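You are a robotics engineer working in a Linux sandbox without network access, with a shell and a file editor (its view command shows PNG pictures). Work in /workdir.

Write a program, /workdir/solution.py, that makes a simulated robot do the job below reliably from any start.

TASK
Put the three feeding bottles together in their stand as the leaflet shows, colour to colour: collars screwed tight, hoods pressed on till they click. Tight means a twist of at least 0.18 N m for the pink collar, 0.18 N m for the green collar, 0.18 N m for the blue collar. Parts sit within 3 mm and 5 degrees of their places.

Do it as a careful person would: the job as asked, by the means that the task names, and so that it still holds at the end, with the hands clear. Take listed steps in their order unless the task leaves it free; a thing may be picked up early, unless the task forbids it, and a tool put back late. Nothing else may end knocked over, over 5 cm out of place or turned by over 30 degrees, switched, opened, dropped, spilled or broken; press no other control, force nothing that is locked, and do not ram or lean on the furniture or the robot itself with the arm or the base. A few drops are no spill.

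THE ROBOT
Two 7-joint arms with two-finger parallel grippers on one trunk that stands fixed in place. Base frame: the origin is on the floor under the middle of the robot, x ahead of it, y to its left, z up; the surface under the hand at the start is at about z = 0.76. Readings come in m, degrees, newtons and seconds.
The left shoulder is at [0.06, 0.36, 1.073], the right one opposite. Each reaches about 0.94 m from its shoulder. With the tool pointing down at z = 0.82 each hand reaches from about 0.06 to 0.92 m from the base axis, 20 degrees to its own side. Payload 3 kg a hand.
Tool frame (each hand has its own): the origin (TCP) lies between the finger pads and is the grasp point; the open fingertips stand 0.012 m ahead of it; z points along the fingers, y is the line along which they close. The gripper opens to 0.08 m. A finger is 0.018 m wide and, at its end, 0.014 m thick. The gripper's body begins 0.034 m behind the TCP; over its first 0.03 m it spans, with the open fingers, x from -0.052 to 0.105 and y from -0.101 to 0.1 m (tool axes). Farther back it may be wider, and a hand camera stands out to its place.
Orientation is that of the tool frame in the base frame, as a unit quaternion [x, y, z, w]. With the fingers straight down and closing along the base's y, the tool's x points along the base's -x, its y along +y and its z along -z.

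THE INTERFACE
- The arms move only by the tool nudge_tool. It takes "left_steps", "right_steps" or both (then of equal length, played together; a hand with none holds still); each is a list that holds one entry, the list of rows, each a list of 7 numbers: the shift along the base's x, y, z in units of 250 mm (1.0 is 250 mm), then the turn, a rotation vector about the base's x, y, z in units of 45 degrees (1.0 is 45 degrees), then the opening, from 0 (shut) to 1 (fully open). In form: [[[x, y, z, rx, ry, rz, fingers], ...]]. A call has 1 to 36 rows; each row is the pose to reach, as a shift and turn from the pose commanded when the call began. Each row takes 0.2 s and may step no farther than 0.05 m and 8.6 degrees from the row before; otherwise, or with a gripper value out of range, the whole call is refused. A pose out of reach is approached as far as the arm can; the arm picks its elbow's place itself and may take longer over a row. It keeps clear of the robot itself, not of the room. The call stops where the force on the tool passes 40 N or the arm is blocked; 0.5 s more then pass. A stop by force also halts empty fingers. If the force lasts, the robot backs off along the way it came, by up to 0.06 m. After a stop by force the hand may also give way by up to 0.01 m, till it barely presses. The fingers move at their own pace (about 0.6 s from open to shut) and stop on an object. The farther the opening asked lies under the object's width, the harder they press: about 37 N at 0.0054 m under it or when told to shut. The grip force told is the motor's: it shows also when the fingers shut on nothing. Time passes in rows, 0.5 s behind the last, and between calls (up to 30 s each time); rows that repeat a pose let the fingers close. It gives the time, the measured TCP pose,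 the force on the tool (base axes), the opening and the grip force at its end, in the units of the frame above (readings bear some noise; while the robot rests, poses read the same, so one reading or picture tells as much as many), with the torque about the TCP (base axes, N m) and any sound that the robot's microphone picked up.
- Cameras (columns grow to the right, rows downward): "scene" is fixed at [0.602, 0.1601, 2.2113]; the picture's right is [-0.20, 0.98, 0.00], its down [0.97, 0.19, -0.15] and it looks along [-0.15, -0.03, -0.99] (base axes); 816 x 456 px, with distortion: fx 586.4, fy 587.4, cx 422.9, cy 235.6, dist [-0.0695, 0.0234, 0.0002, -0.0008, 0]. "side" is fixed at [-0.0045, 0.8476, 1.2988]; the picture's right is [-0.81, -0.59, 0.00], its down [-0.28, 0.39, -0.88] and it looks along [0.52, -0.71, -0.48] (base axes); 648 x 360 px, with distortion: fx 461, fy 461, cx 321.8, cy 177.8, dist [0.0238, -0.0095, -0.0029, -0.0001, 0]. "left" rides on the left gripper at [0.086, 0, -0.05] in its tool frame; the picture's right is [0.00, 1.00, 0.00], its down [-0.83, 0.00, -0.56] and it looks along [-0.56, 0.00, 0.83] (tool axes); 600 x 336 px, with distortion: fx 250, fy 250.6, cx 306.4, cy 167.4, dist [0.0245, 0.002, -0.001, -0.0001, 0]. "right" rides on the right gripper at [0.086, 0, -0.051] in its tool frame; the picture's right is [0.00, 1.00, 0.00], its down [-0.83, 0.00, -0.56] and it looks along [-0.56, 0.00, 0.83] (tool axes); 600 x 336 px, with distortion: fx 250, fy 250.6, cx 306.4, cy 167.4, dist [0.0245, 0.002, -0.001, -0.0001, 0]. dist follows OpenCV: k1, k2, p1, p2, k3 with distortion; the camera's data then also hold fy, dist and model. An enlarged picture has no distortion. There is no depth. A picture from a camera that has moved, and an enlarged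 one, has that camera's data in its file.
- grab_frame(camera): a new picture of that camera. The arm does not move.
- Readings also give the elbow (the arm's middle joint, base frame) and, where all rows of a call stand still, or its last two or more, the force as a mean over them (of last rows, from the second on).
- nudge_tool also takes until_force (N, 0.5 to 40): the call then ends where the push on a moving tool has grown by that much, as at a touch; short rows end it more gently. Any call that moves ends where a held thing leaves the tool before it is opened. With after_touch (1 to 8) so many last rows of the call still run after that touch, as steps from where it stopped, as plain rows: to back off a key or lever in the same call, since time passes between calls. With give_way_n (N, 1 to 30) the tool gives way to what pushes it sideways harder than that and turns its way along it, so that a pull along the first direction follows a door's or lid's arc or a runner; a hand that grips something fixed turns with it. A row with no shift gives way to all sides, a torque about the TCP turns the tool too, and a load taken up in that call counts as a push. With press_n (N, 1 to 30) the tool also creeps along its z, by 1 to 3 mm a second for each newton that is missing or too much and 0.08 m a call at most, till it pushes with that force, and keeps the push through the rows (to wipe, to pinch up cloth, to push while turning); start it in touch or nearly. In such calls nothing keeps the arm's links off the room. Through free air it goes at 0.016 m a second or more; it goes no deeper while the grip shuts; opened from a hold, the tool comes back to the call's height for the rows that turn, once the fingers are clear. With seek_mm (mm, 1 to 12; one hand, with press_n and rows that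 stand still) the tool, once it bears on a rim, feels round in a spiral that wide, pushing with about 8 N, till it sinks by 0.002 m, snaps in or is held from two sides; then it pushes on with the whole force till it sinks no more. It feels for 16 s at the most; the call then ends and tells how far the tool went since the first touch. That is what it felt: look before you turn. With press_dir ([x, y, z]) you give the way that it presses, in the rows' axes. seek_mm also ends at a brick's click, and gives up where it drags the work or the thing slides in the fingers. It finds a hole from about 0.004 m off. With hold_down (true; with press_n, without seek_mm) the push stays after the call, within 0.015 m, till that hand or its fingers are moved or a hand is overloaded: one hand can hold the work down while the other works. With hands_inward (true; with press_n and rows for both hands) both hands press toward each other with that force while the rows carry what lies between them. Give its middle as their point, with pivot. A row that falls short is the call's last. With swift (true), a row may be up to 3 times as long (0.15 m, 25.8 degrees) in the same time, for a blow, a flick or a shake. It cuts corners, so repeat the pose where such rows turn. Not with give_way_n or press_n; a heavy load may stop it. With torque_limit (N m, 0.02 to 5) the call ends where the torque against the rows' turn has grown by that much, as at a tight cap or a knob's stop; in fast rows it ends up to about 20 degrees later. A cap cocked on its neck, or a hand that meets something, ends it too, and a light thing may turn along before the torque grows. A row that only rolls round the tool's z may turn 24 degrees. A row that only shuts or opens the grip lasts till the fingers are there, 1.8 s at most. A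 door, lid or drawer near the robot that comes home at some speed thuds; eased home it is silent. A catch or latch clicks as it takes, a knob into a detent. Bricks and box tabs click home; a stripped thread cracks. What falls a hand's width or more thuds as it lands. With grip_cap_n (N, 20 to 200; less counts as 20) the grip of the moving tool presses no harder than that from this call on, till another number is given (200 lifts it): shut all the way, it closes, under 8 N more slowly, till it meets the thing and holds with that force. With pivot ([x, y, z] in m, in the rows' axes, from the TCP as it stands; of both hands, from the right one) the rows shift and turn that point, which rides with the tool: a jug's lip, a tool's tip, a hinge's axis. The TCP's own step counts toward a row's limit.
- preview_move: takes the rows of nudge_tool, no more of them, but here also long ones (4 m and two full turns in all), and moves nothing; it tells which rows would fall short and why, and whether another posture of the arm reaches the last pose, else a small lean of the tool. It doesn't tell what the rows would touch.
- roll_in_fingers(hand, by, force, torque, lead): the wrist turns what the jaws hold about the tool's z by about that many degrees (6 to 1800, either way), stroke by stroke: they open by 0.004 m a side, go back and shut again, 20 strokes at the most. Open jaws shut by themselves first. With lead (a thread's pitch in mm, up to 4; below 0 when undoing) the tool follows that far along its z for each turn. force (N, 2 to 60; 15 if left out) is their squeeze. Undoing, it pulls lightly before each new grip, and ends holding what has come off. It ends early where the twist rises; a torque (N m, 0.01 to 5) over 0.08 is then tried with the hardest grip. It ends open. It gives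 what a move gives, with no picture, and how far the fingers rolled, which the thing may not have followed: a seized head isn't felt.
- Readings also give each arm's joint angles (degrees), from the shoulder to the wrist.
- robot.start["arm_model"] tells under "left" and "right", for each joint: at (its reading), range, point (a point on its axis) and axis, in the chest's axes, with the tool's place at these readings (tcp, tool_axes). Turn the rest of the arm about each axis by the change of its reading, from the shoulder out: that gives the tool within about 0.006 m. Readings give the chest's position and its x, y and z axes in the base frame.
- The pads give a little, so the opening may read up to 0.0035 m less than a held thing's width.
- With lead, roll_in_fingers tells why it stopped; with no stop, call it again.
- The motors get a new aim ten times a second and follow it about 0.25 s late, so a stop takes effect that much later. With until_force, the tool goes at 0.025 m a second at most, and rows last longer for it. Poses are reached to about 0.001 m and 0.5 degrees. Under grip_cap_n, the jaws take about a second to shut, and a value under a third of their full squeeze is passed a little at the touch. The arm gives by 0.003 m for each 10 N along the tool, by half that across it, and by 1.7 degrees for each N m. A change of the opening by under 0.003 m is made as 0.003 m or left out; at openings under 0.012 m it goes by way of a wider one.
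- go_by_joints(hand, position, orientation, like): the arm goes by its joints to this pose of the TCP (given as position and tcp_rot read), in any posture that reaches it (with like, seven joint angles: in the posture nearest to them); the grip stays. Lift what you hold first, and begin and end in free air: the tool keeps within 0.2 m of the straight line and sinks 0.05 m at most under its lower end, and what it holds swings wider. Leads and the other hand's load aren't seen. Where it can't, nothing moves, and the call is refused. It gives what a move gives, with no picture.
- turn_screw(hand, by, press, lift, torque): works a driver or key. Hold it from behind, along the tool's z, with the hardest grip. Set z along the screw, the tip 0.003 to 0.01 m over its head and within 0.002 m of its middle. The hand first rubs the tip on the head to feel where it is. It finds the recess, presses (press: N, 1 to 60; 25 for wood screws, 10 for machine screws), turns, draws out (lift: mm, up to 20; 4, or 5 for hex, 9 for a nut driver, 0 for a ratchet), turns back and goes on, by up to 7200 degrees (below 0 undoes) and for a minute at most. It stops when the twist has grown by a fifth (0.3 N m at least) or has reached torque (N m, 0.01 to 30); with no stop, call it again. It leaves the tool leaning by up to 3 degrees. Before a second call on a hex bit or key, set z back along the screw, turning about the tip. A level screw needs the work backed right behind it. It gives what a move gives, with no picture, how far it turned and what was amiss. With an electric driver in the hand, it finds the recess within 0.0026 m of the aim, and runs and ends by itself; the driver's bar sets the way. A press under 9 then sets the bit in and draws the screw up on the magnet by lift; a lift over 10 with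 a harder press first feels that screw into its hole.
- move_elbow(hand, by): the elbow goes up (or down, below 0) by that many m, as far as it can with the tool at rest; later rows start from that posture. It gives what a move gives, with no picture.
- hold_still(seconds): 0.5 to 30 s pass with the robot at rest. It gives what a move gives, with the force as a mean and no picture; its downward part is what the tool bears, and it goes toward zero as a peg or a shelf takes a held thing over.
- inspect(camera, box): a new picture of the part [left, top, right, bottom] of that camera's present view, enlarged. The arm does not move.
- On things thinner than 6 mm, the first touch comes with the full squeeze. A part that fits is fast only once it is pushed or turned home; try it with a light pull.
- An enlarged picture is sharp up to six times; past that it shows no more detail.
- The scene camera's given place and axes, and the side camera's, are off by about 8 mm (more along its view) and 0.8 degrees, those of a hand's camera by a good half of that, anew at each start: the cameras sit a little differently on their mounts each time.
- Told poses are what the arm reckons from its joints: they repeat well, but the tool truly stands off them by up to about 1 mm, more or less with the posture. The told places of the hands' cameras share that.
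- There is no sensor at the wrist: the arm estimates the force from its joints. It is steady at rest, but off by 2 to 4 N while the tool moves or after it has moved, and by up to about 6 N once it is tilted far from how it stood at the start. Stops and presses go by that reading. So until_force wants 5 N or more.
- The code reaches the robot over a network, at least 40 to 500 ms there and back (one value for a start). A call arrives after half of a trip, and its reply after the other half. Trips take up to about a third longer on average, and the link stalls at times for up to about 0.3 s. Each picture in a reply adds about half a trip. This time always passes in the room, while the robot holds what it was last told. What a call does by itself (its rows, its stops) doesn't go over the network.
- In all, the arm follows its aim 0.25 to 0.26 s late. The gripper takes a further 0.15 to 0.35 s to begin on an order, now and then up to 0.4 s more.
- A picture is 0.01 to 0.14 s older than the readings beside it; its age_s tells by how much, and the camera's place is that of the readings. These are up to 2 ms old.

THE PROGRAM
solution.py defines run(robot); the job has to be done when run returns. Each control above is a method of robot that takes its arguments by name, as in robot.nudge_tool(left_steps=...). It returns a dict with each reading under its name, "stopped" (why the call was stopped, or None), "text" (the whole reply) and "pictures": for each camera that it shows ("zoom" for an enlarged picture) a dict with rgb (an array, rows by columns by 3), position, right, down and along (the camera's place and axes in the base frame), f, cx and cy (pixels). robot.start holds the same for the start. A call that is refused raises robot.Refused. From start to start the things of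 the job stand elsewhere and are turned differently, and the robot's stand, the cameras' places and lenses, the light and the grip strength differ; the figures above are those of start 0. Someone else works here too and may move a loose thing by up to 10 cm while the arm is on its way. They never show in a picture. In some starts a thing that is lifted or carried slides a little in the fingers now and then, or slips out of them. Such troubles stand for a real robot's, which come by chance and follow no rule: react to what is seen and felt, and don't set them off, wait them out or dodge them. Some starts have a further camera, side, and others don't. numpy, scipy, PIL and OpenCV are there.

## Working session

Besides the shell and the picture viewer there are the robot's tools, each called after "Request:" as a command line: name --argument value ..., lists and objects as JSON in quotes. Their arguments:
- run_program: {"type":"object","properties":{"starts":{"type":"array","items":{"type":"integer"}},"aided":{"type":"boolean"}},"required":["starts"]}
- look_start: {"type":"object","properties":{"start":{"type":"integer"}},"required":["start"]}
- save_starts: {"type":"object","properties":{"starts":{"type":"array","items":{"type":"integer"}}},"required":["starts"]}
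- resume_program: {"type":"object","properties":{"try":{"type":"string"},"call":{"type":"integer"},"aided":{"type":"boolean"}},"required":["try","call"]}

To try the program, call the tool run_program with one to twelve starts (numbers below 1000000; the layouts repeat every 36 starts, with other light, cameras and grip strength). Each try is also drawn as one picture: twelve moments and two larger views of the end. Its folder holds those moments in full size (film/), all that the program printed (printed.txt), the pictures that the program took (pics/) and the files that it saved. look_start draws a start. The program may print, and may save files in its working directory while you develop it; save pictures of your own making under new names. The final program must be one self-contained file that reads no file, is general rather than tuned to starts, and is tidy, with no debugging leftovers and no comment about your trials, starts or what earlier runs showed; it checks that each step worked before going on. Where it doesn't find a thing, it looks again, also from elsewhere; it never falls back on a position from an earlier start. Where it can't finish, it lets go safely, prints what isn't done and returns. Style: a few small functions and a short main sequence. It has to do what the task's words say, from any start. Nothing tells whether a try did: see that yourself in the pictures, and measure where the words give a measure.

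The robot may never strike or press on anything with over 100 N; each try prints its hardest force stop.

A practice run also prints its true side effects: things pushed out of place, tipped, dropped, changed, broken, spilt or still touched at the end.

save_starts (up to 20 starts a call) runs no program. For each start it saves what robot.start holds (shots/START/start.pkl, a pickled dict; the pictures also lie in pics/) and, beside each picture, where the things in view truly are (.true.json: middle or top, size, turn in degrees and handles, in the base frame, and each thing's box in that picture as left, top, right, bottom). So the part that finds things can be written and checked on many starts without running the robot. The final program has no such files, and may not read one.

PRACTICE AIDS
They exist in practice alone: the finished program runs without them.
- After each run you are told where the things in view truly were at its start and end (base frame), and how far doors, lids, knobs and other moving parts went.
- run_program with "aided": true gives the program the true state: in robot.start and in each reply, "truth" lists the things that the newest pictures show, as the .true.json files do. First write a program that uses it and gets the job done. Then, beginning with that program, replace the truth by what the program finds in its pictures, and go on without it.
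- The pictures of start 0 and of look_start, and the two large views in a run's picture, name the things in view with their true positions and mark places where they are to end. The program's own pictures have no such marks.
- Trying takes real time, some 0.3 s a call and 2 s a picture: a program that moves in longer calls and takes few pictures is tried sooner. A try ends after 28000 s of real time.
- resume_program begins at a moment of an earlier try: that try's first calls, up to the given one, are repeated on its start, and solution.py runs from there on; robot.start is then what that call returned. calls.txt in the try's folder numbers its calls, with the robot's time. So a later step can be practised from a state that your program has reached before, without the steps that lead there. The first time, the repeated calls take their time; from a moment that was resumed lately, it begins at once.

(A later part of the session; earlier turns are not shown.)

```bash
cd /workdir && cat src/a_head.py src/b_shapes.py src/c_view.py
```

```text
"""Assemble three feeding bottles in their stand: bottles, vent tubes, teats, collars, hoods."""
import copy
import itertools
from dataclasses import dataclass, field, replace

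import cv2
import numpy as np
from scipy.spatial import ConvexHull
from scipy.spatial.transform import Rotation

TABLE = 0.76
UP = np.array([0.0, 0.0, 1.0])
COLOURS = ("pink", "green", "blue")


def unit(v):
    return v / np.linalg.norm(v, axis=-1, keepdims=True)


def turn(vector):
    """Rotation matrix of a rotation vector in radians."""
    return Rotation.from_rotvec(vector).as_matrix()


def aligning(a, b):
    """The least rotation that takes the direction a to b."""
    axis = np.cross(a, b)
    return turn(axis * np.arctan2(np.linalg.norm(axis), a @ b) / (np.linalg.norm(axis) + 1e-12))


def heading(degrees):
    return np.array([np.cos(np.radians(degrees)), np.sin(np.radians(degrees)), 0.0])


def pointing(yaw, tilt=0.0):
    """Tool axes with the fingers down, leant forward by tilt and then turned by yaw (degrees)."""
    return Rotation.from_euler("ZY", [yaw, -tilt], degrees=True).as_matrix() @ np.diag([-1.0, 1.0, -1.0])


def turned(*profiles):
    """Convex pieces of a solid of revolution, each given by (height, radius) pairs in mm."""
    angles = np.linspace(0, 2 * np.pi, 48, endpoint=False)
    return [np.array([[r * np.cos(a), r * np.sin(a), h] for h, r in profile for a in angles]) / 1000 for profile in profiles]


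def box(xs, ys, zs):
    """Corners of a box, given by its spans in mm."""
    return np.array(list(itertools.product(xs, ys, zs))) / 1000


SHAPES = {
    "ring": turned([(10, 34.5), (32, 34.5)]),
    "bottle": turned([(0, 27.3), (85, 27.8), (98, 20.7)], [(98, 20.7), (114, 20.7)]),
    "tube": turned([(0, 4), (74, 4)], [(74, 4), (88, 16), (99, 16)], [(99, 20), (102, 20)]),
    "flange": turned([(99, 20), (102, 20)]),
    "teat": turned([(0, 11.5), (4.7, 11.5)], [(4.7, 20), (7.9, 20)], [(7.9, 14.4), (15.7, 14.4), (22, 13), (25.7, 10.8), (30.7, 5.7)],
                   [(30.7, 5.2), (37.7, 5.8), (44.2, 2.6)]),
    "nipple": turned([(11, 14.4), (15.7, 14.4), (22, 13), (25.7, 10.8), (30.7, 5.7)], [(30.7, 5.2), (37.7, 5.8), (44.2, 2.6)]),
    "collar": turned([(0, 27), (11.3, 27)], [(11.3, 24), (19.3, 24)]),
    "hood": turned([(0, 27), (4, 27), (20, 26.2), (32, 25), (42, 21), (48, 16.5), (49.5, 12)]),
    "stand": [box((-130, 130), (-44, 44), (0, 10))],
    "rack": [box((-110, 110), (-35, 35), (0, 10))] + [turned([(10, 11), (42, 11)])[0] + [x, 0, 0] for x in (-0.075, 0, 0.075)],
    "leaflet": [np.array([[x, y, z] for y in (-0.215, 0.215) for x, z in ((-0.09, 0), (0.064, 0.266), (0.09, 0))])],
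}
SHAPES["squeezed teat"] = [piece * [1, 0.73, 1] for piece in SHAPES["teat"]]


def hand_shape(opening):
    """Convex pieces of the gripper in its tool frame; the two fingers come first."""
    gap = 500 * opening
    finger = np.vstack([box((-9, 9), (gap, gap + 14), (-8, 12)), box((-11, 11), (gap + 6, gap + 26), (-34,))])
    return [finger, finger * [1, -1, 1], np.vstack([box((-19, 19), (-101, 101), (-34,)), box((-31, 31), (-103, 103), (-70, -100))]),
            box((-52, -28), (-25, 25), (-45, -85)), box((68, 105), (-16, 16), (-34, -70)), box((28, 80), (-12, 12), (-55, -100)),
            turned([(-100, 46), (-150, 46)])[0]]


@dataclass(eq=False)
class Thing:
    """A rigid thing: the middle of its foot, and its axes with z from foot to top."""
    kind: str
    colour: str
    place: np.ndarray
    frame: np.ndarray
    match: float = 0.0

    def __str__(self):
        return f"{self.colour} {self.kind}" if self.colour in COLOURS else self.kind

    def pieces(self):
        return [piece @ self.frame.T + self.place for piece in SHAPES[self.kind]]

    def at(self, height):
        return self.place + height * self.frame[:, 2]

    def middle(self):
        heights = np.vstack(SHAPES[self.kind])[:, 2]
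        return self.at((heights.min() + heights.max()) / 2)

    def lean(self):
        """Degrees between its axis and the vertical."""
        return np.degrees(np.arccos(np.clip(self.frame[2, 2], -1, 1)))

    def placed(self, place, frame):
        """The thing, known in a frame at this pose, in the outer frame."""
        return self.moved(place, frame, np.zeros(3))

    def moved(self, shift, spin, pivot):
        return replace(self, place=spin @ (self.place - pivot) + pivot + shift, frame=spin @ self.frame)
TABLE_MIDDLE = np.dstack([*np.mgrid[0.36:0.6:0.004, -0.35:0.6:0.004], np.full((60, 238), TABLE)])


def chroma(rgb):
    logs = np.log(cv2.GaussianBlur(rgb.astype(np.float32), (0, 0), 0.9) + 6)
    return logs[..., [0, 2]] - logs[..., 1:2]


def wood_chroma(rgb, pixels):
    """Colour of the table top, which most of the pixels show; all other colours are judged against it."""
    values = sample(chroma(rgb), pixels, (np.nan, np.nan)).reshape(-1, 2)
    wood = np.nanmedian(values, 0)
    for spread in (0.1, 0.06, 0.04, 0.04):
        wood = values[np.linalg.norm(values - wood, axis=1) < spread].mean(0)
    return wood


def tints(rgb, wood):
    """For each colour a picture that is about 1 or more where it shows and 0 elsewhere."""
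    red, blue = np.moveaxis(chroma(rgb) - wood, -1, 0)
    warm, pale = 0.86 * red + 0.5 * blue, 0.86 * blue - 0.5 * red
    wedges = {"pink": (warm - 0.04, 1.5 * (0.48 - pale), 3 * pale + 0.1),
              "green": (-warm - 0.05, 1.5 * (0.5 - pale), 3 * pale + 0.15),
              "blue": (pale - 0.29, 2.5 * (0.17 - warm), 2 * warm + 1.1),
              "purple": (warm - 0.08, 1.5 * (pale - 0.33)),
              "amber": (-1.4 * pale - 0.04, warm + 0.45),
              "white": (1.1 * pale - 0.04, 2 * (0.5 - pale), 0.4 - 2 * np.abs(warm)),
              "wood": (0.4 - 2.5 * np.hypot(warm, pale),)}
    return {name: np.maximum(0, np.minimum.reduce(wedge)) / np.float32(0.2) for name, wedge in wedges.items()}


def sample(image, pixels, outside=0.0):
    return cv2.remap(image, np.float32(pixels), None, cv2.INTER_LINEAR, borderMode=cv2.BORDER_CONSTANT, borderValue=outside)


def paint(image, corners, value):
    cv2.fillConvexPoly(image, cv2.convexHull(np.int32(np.clip(corners, -8000, 8000) * 8)), value, shift=3)


class View:
    """A picture of a hand's camera; mount is that camera's error (shift and turn along its own axes)."""

    def __init__(self, picture, wood, mount):
        self.told = np.array(picture["position"]), np.array([picture[k] for k in ("right", "down", "along")]).T
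        self.f, self.centre = picture["f"], np.array([picture["cx"], picture["cy"]])
        self.remount(mount)
        self.wood = wood_chroma(picture["rgb"], self.project(TABLE_MIDDLE)) if wood is None else wood
        self.hues = np.float32(picture["rgb"] - 0.75 * picture["rgb"].mean(2, keepdims=True))
        self.tints = tints(picture["rgb"], self.wood)
        self.clear = np.ones(picture["rgb"].shape[:2], np.float32)

    def remount(self, mount):
        eye, axes = self.told
        self.eye, self.axes = eye + axes @ mount[:3], axes @ turn(mount[3:])

    def project(self, points):
        local = (points - self.eye) @ self.axes
        return self.centre + self.f * local[..., :2] / np.maximum(local[..., 2:], 0.01)

    def hiding(self, pieces):
        """The view with all that these pieces cover marked as unseen."""
        view, clear = copy.copy(self), np.ones_like(self.clear)
        for piece in pieces:
            paint(clear, self.project(piece), 0)
        view.clear = self.clear * cv2.erode(clear, np.ones((9, 9)))
        return view

    def within(self, place, frame):
        """The whole view, in a frame at this pose."""
        view = copy.copy(self)
        view.eye, view.axes, view.clear = (self.eye - place) @ frame, frame.T @ self.axes, np.ones_like(self.clear)
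        return view

    def outline(self, thing):
        """Points on the thing's outline (base frame) and the outward normals there (in the picture)."""
        points, normals, hulls = [], [], []
        for piece in thing.pieces():
            hull = cv2.convexHull(np.float32(self.project(piece)), returnPoints=False).ravel()
            corners = piece[np.append(hull, hull[0])]
            sides = np.diff(self.project(corners), axis=0)
            lengths = np.linalg.norm(sides, axis=1) + 1e-9
            outward = sides[:, ::-1] * [1, -1] / lengths[:, None]
            stops = np.arange(0, lengths.sum(), max(2.0, lengths.sum() / 150))
            side, part = np.divmod(np.interp(stops, np.append(0, lengths.cumsum()), np.arange(len(corners))) * 0.999999, 1)
            side = side.astype(int)
            points.append(corners[side] + part[:, None] * (corners[side + 1] - corners[side]))
            normals.append(outward[side])
            hulls.append((outward, (outward * self.project(corners[1:])).sum(1)))
        points, normals = np.vstack(points), np.vstack(normals)
        beside = self.project(points) + 0.2 * normals
        free = np.all([(beside @ outward.T > bounds).any(1) for outward, bounds in hulls], 0)
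        return points[free], normals[free]

    def edges(self, thing, reach):
        """For the outline's points in view: the pixels to the edge that shows (nan if none), and how a shift changes that."""
        points, normals = self.outline(thing)
        pixels, normals = self.project(points)[:, None], normals[:, None]
        steps = np.arange(-reach - 3, reach + 2.1, 0.5)[:, None]
        tint = sample(self.tints[thing.colour], pixels + steps * normals, np.nan)
        drop = np.nan_to_num(tint[:, :-6] - tint[:, 6:])
        best = np.nan_to_num(np.minimum(drop, 1.5) - tint[:, 6:] - 0.4 * (steps[3:-3, 0] / reach) ** 2, nan=-9).argmax(1)
        across = steps[3 + best, None] + np.arange(-2.5, 4.1, 0.5)[:, None]
        colours = sample(self.hues, pixels + across * normals)
        colours = colours - colours[:, -2:].mean(1, keepdims=True)
        inner = colours[:, :2].mean(1, keepdims=True)
        cover = np.clip((colours * inner).sum(2) / ((inner ** 2).sum(2) + 1), 0, 1)
        gaps = np.where(drop[np.arange(len(best)), best] > 0.25, across[:, 0, 0] - 0.25 + 0.5 * cover.sum(1), np.nan)
        local = (points - self.eye) @ self.axes
        pulls = np.c_[normals[:, 0], -(normals[:, 0] * local[:, :2]).sum(1) / local[:, 2]] * self.f / local[:, 2:] @ self.axes.T
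        seen = sample(self.clear, pixels + [[-3], [3]] * normals).min(1) > 0.99
        return points[seen], gaps[seen], pulls[seen]


SLIDES = (0.01, 0.01, 0, 0, 0, 0.1)
FLOATS = (0.01, 0.01, 0.005, 0.1, 0.1, 0.1)
SLIPS = (0.005, 0.001, 0.005, 0, 0.1, 0)
SINKS = (0, 0.001, 0.005, 0, 0, 0)
MOUNT = (0.004, 0.004, 0.008, 0.008, 0.008, 0.008)


def fit(things, views, freedom=SLIDES, reach=0.008, mount=None):
    """Moves things as one body till their outlines lie on the edges seen; given a camera's mount, refines that as well."""
    spread = np.append(freedom, np.zeros(6) if mount is None else MOUNT)
    for span in np.geomspace(reach, 0.0015, 5):
        pivot, rows, misses, scales = things[0].middle(), [], [], []
        for view, thing in itertools.product(views, things):
            detail = view.f / np.linalg.norm(thing.middle() - view.eye)
            points, gaps, pulls = view.edges(thing, max(2, round(span * detail)))
            rows.append(np.c_[pulls, np.cross(points - pivot, pulls), -pulls @ view.axes, -np.cross(points - view.eye, pulls) @ view.axes])
            misses.append(gaps)
            scales.append(np.full(len(gaps), max(0.7, span * detail / 4)))
        rows, misses, scales = np.vstack(rows) * spread, np.nan_to_num(np.concatenate(misses), nan=1e3), np.concatenate(scales)
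        step, known = np.zeros(12), np.append(np.zeros(6), np.zeros(6) if mount is None else mount / MOUNT)
        for width in (8, 6, 4, 3, 3):
            weights = np.maximum(0, 1 - ((misses - rows @ step) / (width * scales)) ** 2) ** 2 / (3 * scales) ** 2
            step = np.linalg.solve(rows.T * weights @ rows + np.eye(12), rows.T @ (weights * misses) - known)
        left, step = misses - rows @ step, step * spread
        things = [thing.moved(step[:3], turn(step[3:6]), pivot) for thing in things]
        if mount is not None:
            mount += step[6:]
            for view in views:
                view.remount(mount)
    match = (np.abs(left) < 2 * scales).sum() / max(len(left), 30)
    return [replace(thing, match=match) for thing in things]
```

```bash
cd /workdir && cat src/d_find.py src/e_chain.py src/f_arm.py
```

```text
CELL = 0.004
CORNER = np.array([0.05, -0.7])
GRID = CORNER + CELL * np.moveaxis(np.mgrid[:270, :390], 0, -1)


def overhead(views, colour, z):
    """Map of how surely the views show a colour at height z."""
    total, count = 0, 0.3
    for view in views:
        pixels = view.project(np.dstack([GRID, np.full(GRID.shape[:2], z)]))
        total = total + sample(np.minimum(view.tints[colour], 1) * view.clear, pixels)
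        count = count + sample(view.clear, pixels)
    return total / count


def footprint(thing, shape, corner):
    mask = np.zeros(shape, np.float32)
    for piece in thing.pieces():
        paint(mask, (piece[:, 1::-1] - corner[::-1]) / CELL, 1)
    return mask


def likeness(seen, thing):
    """Map of how well the thing's footprint, shifted there from the origin, fits a colour map."""
    half = int(np.abs(np.vstack(thing.pieces())[:, :2]).max() / CELL) + 6
    inside = footprint(thing, (2 * half + 1,) * 2, np.full(2, -half * CELL))
    around = cv2.dilate(inside, np.ones((9, 9))) - cv2.dilate(inside, np.ones((3, 3)))
    return cv2.filter2D(seen, -1, inside / inside.sum() - 0.6 * around / around.sum(), borderType=cv2.BORDER_CONSTANT)


def find_stand(views):
    """The three rings, in a row on their white plate."""
    maps = {colour: likeness(overhead(views, colour, TABLE + 0.025), Thing("ring", colour, np.zeros(3), np.eye(3))) for colour in COLOURS}
    white, guesses = overhead(views, "white", TABLE + 0.01), []
    for yaw in range(0, 180, 4):
        frame, offsets = turn(np.radians(yaw) * UP), np.outer((-1, 0, 1), 0.086 * heading(yaw))
        plate = likeness(white, Thing("stand", "white", np.zeros(3), frame))
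        for order in itertools.permutations(COLOURS):
            score = plate + 2 * np.minimum.reduce([np.roll(maps[c], -np.int32(np.round(o[:2] / CELL)), (0, 1)) for c, o in zip(order, offsets)])
            middle = np.append(GRID.reshape(-1, 2)[score.argmax()], TABLE)
            guesses.append((score.max(), [Thing("ring", c, middle + o, frame) for c, o in zip(order, offsets)]))
    guesses.sort(key=lambda guess: -guess[0])
    found = []
    while guesses and len(found) < 3:
        found.append(fit(guesses[0][1], views, reach=0.015))
        guesses = [guess for guess in guesses if np.linalg.norm(guess[1][1].place - guesses[0][1][1].place) > 0.03]
    return max(found, key=lambda rings: rings[0].match)


def find_table(views):
    """Lowest and highest corner of the table top, which stands in a corner of the room."""
    wood = overhead(views, "wood", TABLE) > 0.4
    back = np.flatnonzero(wood.sum(1) * CELL > 0.25).max()
    right = np.flatnonzero(wood[back - 80:back].mean(0) > 0.4).min()
    x, y = GRID[back, right]
    return np.array([x - 0.55, y]), np.array([x, y + 1.1])


def resting(kind, colour, leans, yaws):
    """The thing with its middle over the origin and lying on the table, in each of these attitudes (degrees)."""
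    things = [Thing(kind, colour, np.zeros(3), Rotation.from_euler("ZY", angles, degrees=True).as_matrix())
              for angles in itertools.product(yaws, leans)]
    return [replace(t, place=np.append(-t.middle()[:2], TABLE - np.vstack(t.pieces())[:, 2].min())) for t in things]


def find(views, attitudes, allowed, freedom=SLIDES, tries=6, height=None):
    """Fits of a thing at the likeliest allowed places, the best first."""
    seen = overhead(views, attitudes[0].colour, height or attitudes[0].middle()[2])
    scores = np.array([likeness(seen, attitude) for attitude in attitudes])
    peaks, found = scores.max(0) * allowed, []
    while peaks.max() > 0.12 and len(found) < tries:
        row, column = np.unravel_index(peaks.argmax(), peaks.shape)
        attitude = attitudes[scores[:, row, column].argmax()]
        found += fit([replace(attitude, place=attitude.place + np.append(GRID[row, column], 0))], views, freedom, 0.014)
        cv2.circle(peaks, (int(column), int(row)), 8, 0, -1)
    return sorted(found, key=lambda thing: -thing.match)
class Chain:
    """Kinematics of one arm, for many postures at once (joint angles in radians)."""

    def __init__(self, model, chest):
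        self.at, (self.low, self.high) = np.radians(model["at"]), np.radians(model["range"]).T
        self.points, self.axes = np.array(model["point"]) + chest, unit(np.array(model["axis"]))
        self.tcp, self.tool = np.array(model["tcp"]) + chest, np.array(model["tool_axes"]).T
        self.cross = [np.cross(np.eye(3), axis) for axis in self.axes]

    def forward(self, q):
        """Points and axes of the joints, and place and axes of the tool."""
        R, t = np.tile(np.eye(3), (len(q), 1, 1)), np.zeros((len(q), 3))
        points, axes = [], []
        for angle, point, axis, K in zip((q - self.at).T[:, :, None, None], self.points, self.axes, self.cross):
            points.append(R @ point + t)
            axes.append(R @ axis)
            R = R @ (np.eye(3) + np.sin(angle) * K + (1 - np.cos(angle)) * (K @ K))
            t = points[-1] - R @ point
        return np.stack(points, 1), np.stack(axes, 1), R @ self.tcp + t, R @ self.tool

    def refine(self, q, places, frames, steps=30):
        """Postures near q, with the elbow swung about as far aside, that reach the poses; and which of them do reach."""
        low, high, swivel = self.low + 0.12, self.high - 0.12, q[:, 2]
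        low[3] = 0.68
        for step in range(steps + 1):
            points, axes, tcp, R = self.forward(q)
            spin = Rotation.from_matrix(frames @ R.transpose(0, 2, 1)).as_rotvec()
            miss = np.concatenate([places - tcp, 0.3 * spin], 1)
            if step == steps:
                return q, np.linalg.norm(miss, axis=1) < 0.001
            J = np.concatenate([np.cross(axes, tcp[:, None] - points), 0.3 * axes], 2)
            stiff = np.full(q.shape, 0.004 if step < steps - 8 else 0.0002) + 5.0 * ((q <= low) | (q >= high)) * (step % 3 > 0)
            pull = np.zeros(q.shape)
            if step < steps - 8:
                stiff[:, 2] += 0.02
                pull[:, 2] = 0.02 * (swivel - q[:, 2])
            change = np.linalg.solve(J @ J.transpose(0, 2, 1) + stiff[:, :, None] * np.eye(7),
                                     J @ miss[:, :, None] + pull[:, :, None])[:, :, 0]
            q = np.clip(q + change / np.maximum(1, np.abs(change).max(1, keepdims=True) / 0.5), low, high)

    def strain(self, q):
        """How awkward postures are: elbow swung aside, wrist twisted, joints near their ends."""
        near_end = np.maximum(0, 0.45 - np.minimum(q - self.low, self.high - q))
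        return q[..., 2] ** 2 + 0.1 * q[..., 4] ** 2 + 4 * (near_end ** 2).sum(-1) + 0.3 * np.maximum(0, 1.1 - q[..., 3])

    def inverse(self, places, frames, swivel=0.0):
        """The easiest posture for each pose with the elbow about so far aside, and its strain (infinite if out of reach)."""
        middle = (self.low[6] + self.high[6]) / 2
        seeds = np.array([[0, 0.2 + 0.8 * abs(swivel), swivel, 1.9, twist, 1.0, middle + roll] for twist in (-1.2, 1.2) for roll in (-1.9, 0, 1.9)])
        reach = places - 0.2 * frames[:, :, 2] - self.points[0]
        q = np.tile(seeds, (len(places), 1, 1))
        q[:, :, 0] = (self.axes[0, 2] * np.arctan2(reach[:, 1], reach[:, 0]))[:, None] - swivel
        q, reached = self.refine(q.reshape(-1, 7), places.repeat(len(seeds), 0), frames.repeat(len(seeds), 0))
        strain = np.where(reached, self.strain(q), np.inf).reshape(len(places), -1)
        return q.reshape(len(places), -1, 7)[np.arange(len(places)), strain.argmin(1)], strain.min(1)


class Trouble(Exception):
    """A step did not go as it should."""


class Arm:
    """One arm with its gripper and camera.

    load is the part that it holds and sight where that seems to be, both in the tool frame;
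    strain is how far the tool has been pushed off its commanded place.
    """

    def __init__(self, robot, side, readings):
        self.robot, self.side, self.readings = robot, side, readings
        self.chain = Chain(robot.start["arm_model"][side], np.array(robot.start["chest position"]))
        self.inward = 1 if side == "right" else -1
        self.opening, self.mount, self.strain = 0.08, np.zeros(6), np.zeros(3)
        self.load = self.sight = self.wood = None
        self.lens = View(robot.start["pictures"][side], np.zeros(2), self.mount).within(*self.pose())

    def read(self, name):
        return np.array(self.readings[f"{self.side}_{name}"], float)

    def pose(self):
        return self.read("position"), Rotation.from_quat(self.read("tcp_rot")).as_matrix()

    def width(self):
        return float(self.read("gripper_width"))

    def posture(self):
        return np.radians(self.read("joint angles"))

    def held(self):
        """The load in the base frame."""
        return self.load.placed(*self.pose())

    def hold(self, part):
        """Takes note of a part as the load, which the jaws have centred between them, and of how it looks there."""
        place, frame = self.pose()
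        load, flat = part.moved(-place, frame.T, place), np.array([1, 0, 1])
        along, axis = -load.place @ load.frame[:, 2], unit(load.frame[:, 2] * flat)
        axes = np.array([np.cross([0, 1, 0], axis), [0, 1, 0], axis]).T
        self.load = self.sight = replace(load, place=load.at(along) * flat - along * axis, frame=axes)
        slip = self.slip(self.look(self.held()))
        self.sight = slip.placed(self.sight.place, self.sight.frame)

    def slip(self, view):
        """How the load seems to have moved, in its own frame, since its sight was noted."""
        soft, sight = self.load.kind == "teat", self.sight.placed(*self.pose())
        model = Thing("squeezed teat" if soft else self.load.kind, self.load.colour, np.zeros(3), np.eye(3))
        return fit([model], [view.within(sight.place, sight.frame)], SINKS if soft else SLIPS, 0.012)[0]

    def check_load(self, view):
        """Sees whether the load has slid in the fingers, and takes note of it."""
        slip = self.slip(view)
        if slip.match < 0.35:
            raise Trouble(f"the {self.load} is not seen in the fingers")
        slip = replace(slip, kind=self.load.kind, place=slip.place * [1, 0, 1])
        if np.linalg.norm(slip.place) > 0.0015 or slip.lean() > 3:
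            self.load, self.sight = (slip.placed(thing.place, thing.frame) for thing in (self.load, self.sight))

    def order(self, control, **arguments):
        try:
            reply = getattr(self.robot, control)(**arguments)
        except self.robot.Refused as refusal:
            raise Trouble(refusal) from refusal
        self.readings.update(reply)
        self.strain = np.zeros(3)
        if "left the tool" in (reply["stopped"] or ""):
            lost, self.load = self.load, None
            raise Trouble(f"the {lost or 'part'} slipped out of the fingers")
        if reply["stopped"] and not {"until_force", "torque_limit", "seek_mm"} & set(arguments):
            raise Trouble(reply["stopped"])
        return reply

    def nudge(self, shift=(0, 0, 0), spin=(0, 0, 0), rows=1, **options):
        """Shifts (m) and turns (degrees) the tool in even rows, and lets it come to rest."""
        whole, ease = np.append(np.divide(shift, 0.25), np.divide(spin, 45)), np.append(self.strain / 0.25, np.zeros(3))
        steps = [[*(ease + whole * min(1, k / rows)).tolist(), self.opening / 0.08] for k in range(1, rows + 2)]
        return self.order("nudge_tool", **{f"{self.side}_steps": [steps]}, **options)

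    def glide(self, place, frame=None, pace=0.03, **options):
        """Goes straight to a pose; pace is the length of a row."""
        now, axes = self.pose()
        spin = Rotation.from_matrix((axes if frame is None else frame) @ axes.T).as_rotvec(degrees=True)
        rows = max(np.linalg.norm(place - now) / pace, np.linalg.norm(spin) / 7, 1)
        return self.nudge(place - now, spin, min(35, int(np.ceil(rows))), **options)

    def touch(self, place):
        """Goes gently toward a place; tells whether something was met on the way."""
        return bool(self.glide(place, pace=0.005, until_force=7)["stopped"])

    def press(self, force, turn_by=0, rows=6, **options):
        """Pushes straight down with a force, turning about the vertical meanwhile; the next other move takes the push off."""
        self.strain = np.zeros(3)
        reply = self.nudge(spin=turn_by * UP, rows=rows, press_n=force, press_dir=[0, 0, -1], **options)
        if not reply["stopped"]:
            self.strain = 0.00055 * max(0, self.read("contact_force")[2]) * UP
        return reply

    def jaws(self, opening, **options):
        if self.strain.any():
            self.nudge()
        self.opening, before = float(np.clip(opening, 0, 0.08)), self.pose()[0]
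        self.nudge(**options)
        if np.linalg.norm(self.pose()[0] - before) > 0.002 and opening == 0:
            self.strain = self.pose()[0] - before

    def swing(self, place, frame, posture):
        self.order("go_by_joints", hand=self.side, position=place.tolist(), orientation=Rotation.from_matrix(frame).as_quat().tolist(),
                   like=np.degrees(posture).tolist())

    def look(self, *things):
        """A picture from the hand's camera, enlarged on the given things."""
        place, frame = self.pose()
        low, high = np.zeros(2), np.array(self.lens.clear.shape[::-1])
        if things:
            pixels = self.lens.project((np.vstack([p for thing in things for p in thing.pieces()]) - place) @ frame)
            low, high = np.clip(pixels.min(0) - 24, 0, high - 48), np.clip(pixels.max(0) + 24, 48, high)
        picture = self.robot.inspect(camera=self.side, box=np.int32([*low, *high]).tolist())["pictures"]["zoom"]
        view, own = View(picture, self.wood, self.mount), hand_shape(self.width())[:2] + (self.load.pieces() if self.load else [])
        self.wood = view.wood
        return view.hiding([piece @ frame.T + place for piece in own])
```

```bash
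cd /workdir && cat src/g_room.py src/h_bench.py
```

```text
BALL = 0.06


def skin(pieces):
    """Points about 7 mm apart on the surfaces of convex pieces."""
    points = []
    for piece in pieces:
        count = int(np.ptp(piece, axis=0).max() / 0.006) + 2
        mix = np.array([(i, j, count - i - j) for i in range(count + 1) for j in range(count + 1 - i)]) / count
        points.append((mix @ piece[ConvexHull(piece).simplices]).reshape(-1, 3))
    points = np.vstack(points)
    return np.vstack([points[np.unique(np.round(points / 0.007) @ [1, 1e3, 1e6], return_index=True)[1]], *pieces[:2]])


def balls(arm, postures):
    """Middles of the balls that fill the arm: six from elbow to wrist, two behind the gripper and three in it."""
    joints, axes, places, frames = arm.chain.forward(postures)
    elbow, wrist, across = joints[:, 3], joints[:, 5], 0.065 * arm.inward * axes[:, 5]
    links = [elbow + 0.07 * axes[:, 3], elbow - 0.07 * axes[:, 3], (elbow + wrist) / 2, (elbow + 2 * wrist) / 3 + across, wrist + across, wrist]
    hand = [(0, 0, -0.25), (0, 0, -0.19), (0.04, 0, -0.05), (0, 0.05, -0.05), (0, -0.05, -0.05)]
    return np.stack(links + [places + frames @ point for point in hand], 1)


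def apart(some, others):
    """The least gap between two arms' balls, for each posture of the first."""
    return np.linalg.norm(some[:, :, None] - others, axis=3).min((1, 2)) - 2 * BALL


class Room:
    """How much free space there is round the things and the walls; all that lies under a thing counts as filled."""

    def __init__(self, things, table):
        tops = np.zeros(GRID.shape[:2])
        for piece in (piece for thing in things for piece in thing.pieces()):
            mask = np.zeros(tops.shape, np.uint8)
            paint(mask, (piece[:, 1::-1] - CORNER[::-1]) / CELL, 1)
            roofs = ConvexHull(piece).equations
            roofs = roofs[roofs[:, 2] > 0.2]
            heights = (-(GRID[mask > 0] @ roofs[:, :2].T + roofs[:, 3]) / roofs[:, 2]).min(1)
            tops[mask > 0] = np.maximum(tops[mask > 0], heights)
        if table:
            tops[(GRID[..., 0] > table[1][0]) | (GRID[..., 1] < table[0][1] - 0.125)] = 3
        self.free = np.array([cv2.distanceTransform(np.uint8(tops < TABLE + CELL * (layer + 0.5)), cv2.DIST_L2, 5) for layer in range(75)]) * CELL

    def gap(self, points, limit):
        """Distance from the points to the nearest obstacle, as far as limit."""
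        cells = np.int32(np.round((points - np.append(CORNER, TABLE)) / CELL))
        rows, columns = np.moveaxis(np.clip(cells[..., :2], 0, np.array(GRID.shape[:2]) - 1), -1, 0)
        gaps = np.minimum(limit, 3 * (points[..., 2] - TABLE - 0.002))
        for down in range(int(limit / CELL)):
            layers = np.clip(cells[..., 2] - down, 0, len(self.free) - 1)
            gaps = np.minimum(gaps, np.hypot(self.free[layers, rows, columns], down * CELL))
        return gaps

    def margin(self, arm, postures, opening, load=None):
        """For each posture the least gap that the hand, its load and the links leave."""
        places, frames = arm.chain.forward(postures)[2:]
        hand = skin(hand_shape(opening) + (load.pieces() if load else []))
        return np.minimum(self.gap(hand @ frames.transpose(0, 2, 1) + places[:, None], 0.04).min(1),
                          self.gap(balls(arm, postures)[:, :8], 0.1).min(1) - BALL)


@dataclass
class Pose:
    """A pose of the tool with the posture that reaches it and what it costs in awkwardness and lack of room."""
    place: np.ndarray
    frame: np.ndarray
    posture: np.ndarray
    opening: float = 0.08
    cost: float = 0.0
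    number: int = 0


def ranked(arm, room, places, frames, opening, costs=0.0, rise=0.0, swivel=0.0):
    """Those of the poses that the arm reaches, and can rise from, without touching anything; the best first."""
    places, frames = np.array(places), np.array(frames)
    postures, strains = arm.chain.inverse(places, frames, swivel)
    usable = np.flatnonzero(strains < np.inf)
    if not len(usable):
        return []
    usable = usable[arm.chain.refine(postures[usable], places[usable] + rise * UP, frames[usable])[1]]
    margins = np.zeros(len(places))
    margins[usable] = room.margin(arm, postures[usable], opening)
    across = np.maximum(0, arm.inward * (places[:, 1] - 0.14) - 0.14)
    costs = costs + strains + 5 * np.maximum(0, 1 - margins / 0.022) ** 3 + 20 * across + 0.02 * np.abs(postures - arm.posture()).sum(1)
    return [Pose(places[k], frames[k], postures[k], opening, costs[k], k) for k in np.argsort(costs) if margins[k] > 0.003]


def shifted(arm, pose, shift):
    """The pose shifted as far along as the arm reaches."""
    places = pose.place + np.linspace(shift, np.zeros(3), 12)
    postures, reached = arm.chain.refine(np.tile(pose.posture, (12, 1)), places, np.tile(pose.frame, (12, 1, 1)))
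    return replace(pose, place=places[reached.argmax()], posture=postures[reached.argmax()]) if reached.any() else pose


def rise(arm, by):
    """Lifts the tool straight up, as far as the arm reaches."""
    arm.glide(shifted(arm, Pose(*arm.pose(), arm.posture()), by * UP).place)


def detours(arm, start, goal):
    """Lists of poses that lead from a start to a goal: straight, over the top or round the arm's own side."""
    yield [goal]
    halfway = (start.posture + goal.posture) / 2
    poses = start, Pose(*(value[0] for value in arm.chain.forward(halfway[None])[2:]), halfway), goal
    for aside, height in ((0, 1.2), (0.15, 1.0), (0.15, 1.2)):
        first, between, last = (shifted(arm, pose, [min(0, 0.48 - pose.place[0]), -arm.inward * aside, max(0, height - pose.place[2])])
                                for pose in poses)
        yield from ([between, goal], [first, goal], [last, goal], [first, last, goal])


def travel(arm, other, room, goal):
    """Goes to a pose in free air, by a detour where the direct way passes close to things or to the other arm."""
    start, ways = Pose(*arm.pose(), arm.posture()), []
    for way in detours(arm, start, goal):
        path = np.vstack([np.linspace(a.posture, b.posture, 24) for a, b in zip([start, *way], way)])
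        gaps = np.minimum(room.margin(arm, path, arm.width(), arm.load), apart(balls(arm, path), balls(other, other.posture()[None])))
        wanted = np.minimum(0.025, np.minimum(gaps[0] + 0.004 * np.arange(len(gaps)), gaps[-1] + 0.004 * np.arange(len(gaps))[::-1]))
        ways.append(((gaps - wanted).min() - 0.002 * len(way), gaps.min() - min(0, gaps[0], gaps[-1]), way))
        if ways[-1][0] > -0.007:
            break
    _, gap, way = max(ways, key=lambda option: option[0])
    if gap < -0.004:
        raise Trouble("there is no free way for the arm")
    for pose in way:
        arm.swing(pose.place, pose.frame, pose.posture)
KINDS = ("bottle", "tube", "teat", "collar", "hood")
LOOKOUTS = {"left": [(0.37, 0.5), (0.52, 0.2)], "right": [(0.38, -0.27), (0.36, -0.02), (0.52, -0.2)]}


class Bench:
    """The arms and all that is known of the table. stacks holds, for each colour, the ring and the parts put on it."""

    def __init__(self, robot):
        readings = dict(robot.start)
        self.arms = [Arm(robot, side, readings) for side in LOOKOUTS]
        self.table, self.fixtures, self.loose, self.stacks = None, [], [], {}

    def rings(self):
        return [stack[0] for stack in self.stacks.values()]

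    def things(self):
        plate = [replace(ring, kind="stand", colour="white") for ring in self.rings()[1:2]]
        return self.fixtures + self.loose + plate + [thing for stack in self.stacks.values() for thing in stack]

    def room(self, *without):
        return Room([thing for thing in self.things() if thing not in without], self.table)

    def park(self, arm):
        if np.linalg.norm(arm.pose()[0][:2] - LOOKOUTS[arm.side][0]) > 0.01:
            travel(arm, self.other(arm), self.room(), self.lookout(arm, LOOKOUTS[arm.side][0]))

    def other(self, arm):
        return self.arms[arm is self.arms[0]]

    def go(self, arm, goal):
        """Takes an arm to a pose in free air, once the other arm is out of the way."""
        self.park(self.other(arm))
        travel(arm, self.other(arm), self.room(), goal)

    def lookout(self, arm, spot):
        place, frame = np.append(spot, 1.17), pointing(0, -10)
        return Pose(place, frame, arm.chain.inverse(place[None], frame[None])[0][0])

    def overview(self):
        """Pictures of the whole table, by arm."""
        views = {}
        for arm in self.arms:
            for spot in LOOKOUTS[arm.side][::-1]:
                self.go(arm, self.lookout(arm, spot))
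                views.setdefault(arm, []).append(arm.look())
        return views

    def note_stand(self, rings):
        """Takes note of where the rings are; what stands in them has moved with them."""
        moved = {ring.colour: [ring] for ring in rings}
        for colour, (ring, *parts) in self.stacks.items():
            moved[colour] += [replace(part, place=part.place + moved[colour][0].place - ring.place) for part in parts]
        self.stacks = moved

    def note_furniture(self, views):
        self.note_stand(find_stand(views))
        self.table, self.fixtures = find_table(views), []
        for kind, yaws in (("leaflet", range(-30, 31, 3)), ("rack", range(0, 180, 6))):
            allowed = self.open_table() & (GRID[..., 0] < self.table[1][0] - 0.06)
            self.fixtures += find(views, resting(kind, "white", [0], yaws), allowed, height=TABLE + 0.01)[:1]

    def open_table(self):
        """Map of the table top where neither the stand nor the leaflet is."""
        taken = sum(footprint(thing, GRID.shape[:2], CORNER) for thing in self.things() if thing.kind in ("stand", "leaflet"))
        return ((GRID > self.table[0]) & (GRID < self.table[1])).all(2) & (taken == 0)

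    def calibrate(self, arm, views):
        """Finds how the arm's camera sits on its mount, from looks at the rings from several sides."""
        middle, close = self.rings()[1].place, []
        facing = np.degrees(np.arctan2(*(middle - arm.chain.points[0])[1::-1]))
        for side, height in ((-1, 0.22), (0, 0.1), (1, 0.22)):
            aims = np.array(list(itertools.product((75, 60, 45, 30), (0.02, 0.06, 0.1), (0, 0.03, 0.06))))
            places = [middle - back * heading(facing + side * yaw) + (height + rise) * UP for yaw, back, rise in aims]
            frames = [pointing(facing + side * yaw, -8) for yaw in aims[:, 0]]
            for pose in ranked(arm, self.room(), places, frames, 0.08, aims @ [-0.03, 10, 15], 0.05)[:1]:
                self.go(arm, pose)
                close.append(arm.look(*self.rings()))
        rings = fit(self.rings(), views + close, reach=0.016, mount=arm.mount)
        self.note_stand(fit(rings, views + close, reach=0.004, mount=arm.mount))

    def note_parts(self, views):
        """Finds the parts that are neither in the stand nor in a hand."""
        kept = [part for stack in self.stacks.values() for part in stack] + [arm.load for arm in self.arms if arm.load]
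        wanted = [(kind, {"tube": "purple", "teat": "amber"}.get(kind, colour)) for kind in KINDS for colour in COLOURS]
        for part in kept:
            if part.kind != "ring":
                wanted.remove((part.kind, part.colour))
        allowed, found, self.loose = self.open_table(), [], []
        for kind, colour in dict.fromkeys(wanted):
            if kind == "tube":
                found += find(views, resting(kind, colour, [81], range(0, 360, 10)), allowed, FLOATS)
            else:
                found += find(views, resting(kind, colour, [0], [0]), allowed)
        for part in sorted(found, key=lambda part: -part.match):
            apart = all(np.linalg.norm((part.middle() - other.middle())[:2]) > 0.025 for other in self.loose if other.colour == part.colour)
            if (part.kind, part.colour) in wanted and part.match > 0.4 and apart:
                wanted.remove((part.kind, part.colour))
                self.loose.append(part)
        for stack in self.stacks.values():
            for kind, colour in dict.fromkeys(wanted):
                if KINDS.index(kind) == len(stack) - 1 and (colour == stack[0].colour or colour not in COLOURS):
                    perched = Thing(kind, colour, np.append(stack[-1].place[:2], TABLE + HANDLING[kind].seat + 0.005), np.eye(3))
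                    self.loose += [part for part in fit([perched], views, FLOATS, 0.015) if part.match > 0.5]

    def survey(self):
        views = self.overview()
        self.note_furniture(sum(views.values(), []))
        for arm in self.arms[::-1]:
            if not arm.mount.any():
                self.calibrate(arm, views[arm])
        self.note_furniture(sum(views.values(), []))
        self.note_parts(sum(views.values(), []))

    def confirm(self, arm):
        """A wide look from where the arm is, to see that no part lies near it where none is known."""
        view = arm.look()
        rest = view.hiding([piece for thing in self.things() for piece in thing.pieces()])
        near = cv2.erode(np.uint8(self.open_table()), np.ones((11, 11))) * (np.linalg.norm(GRID - arm.pose()[0][:2], axis=2) < 0.22)
        strange = near * sum(overhead([rest], colour, TABLE) for colour in (*COLOURS, "purple", "amber"))
        if cv2.blur(np.float32(strange), (5, 5)).max() > 0.3:
            raise Trouble("something on the table has moved")
        return view
```

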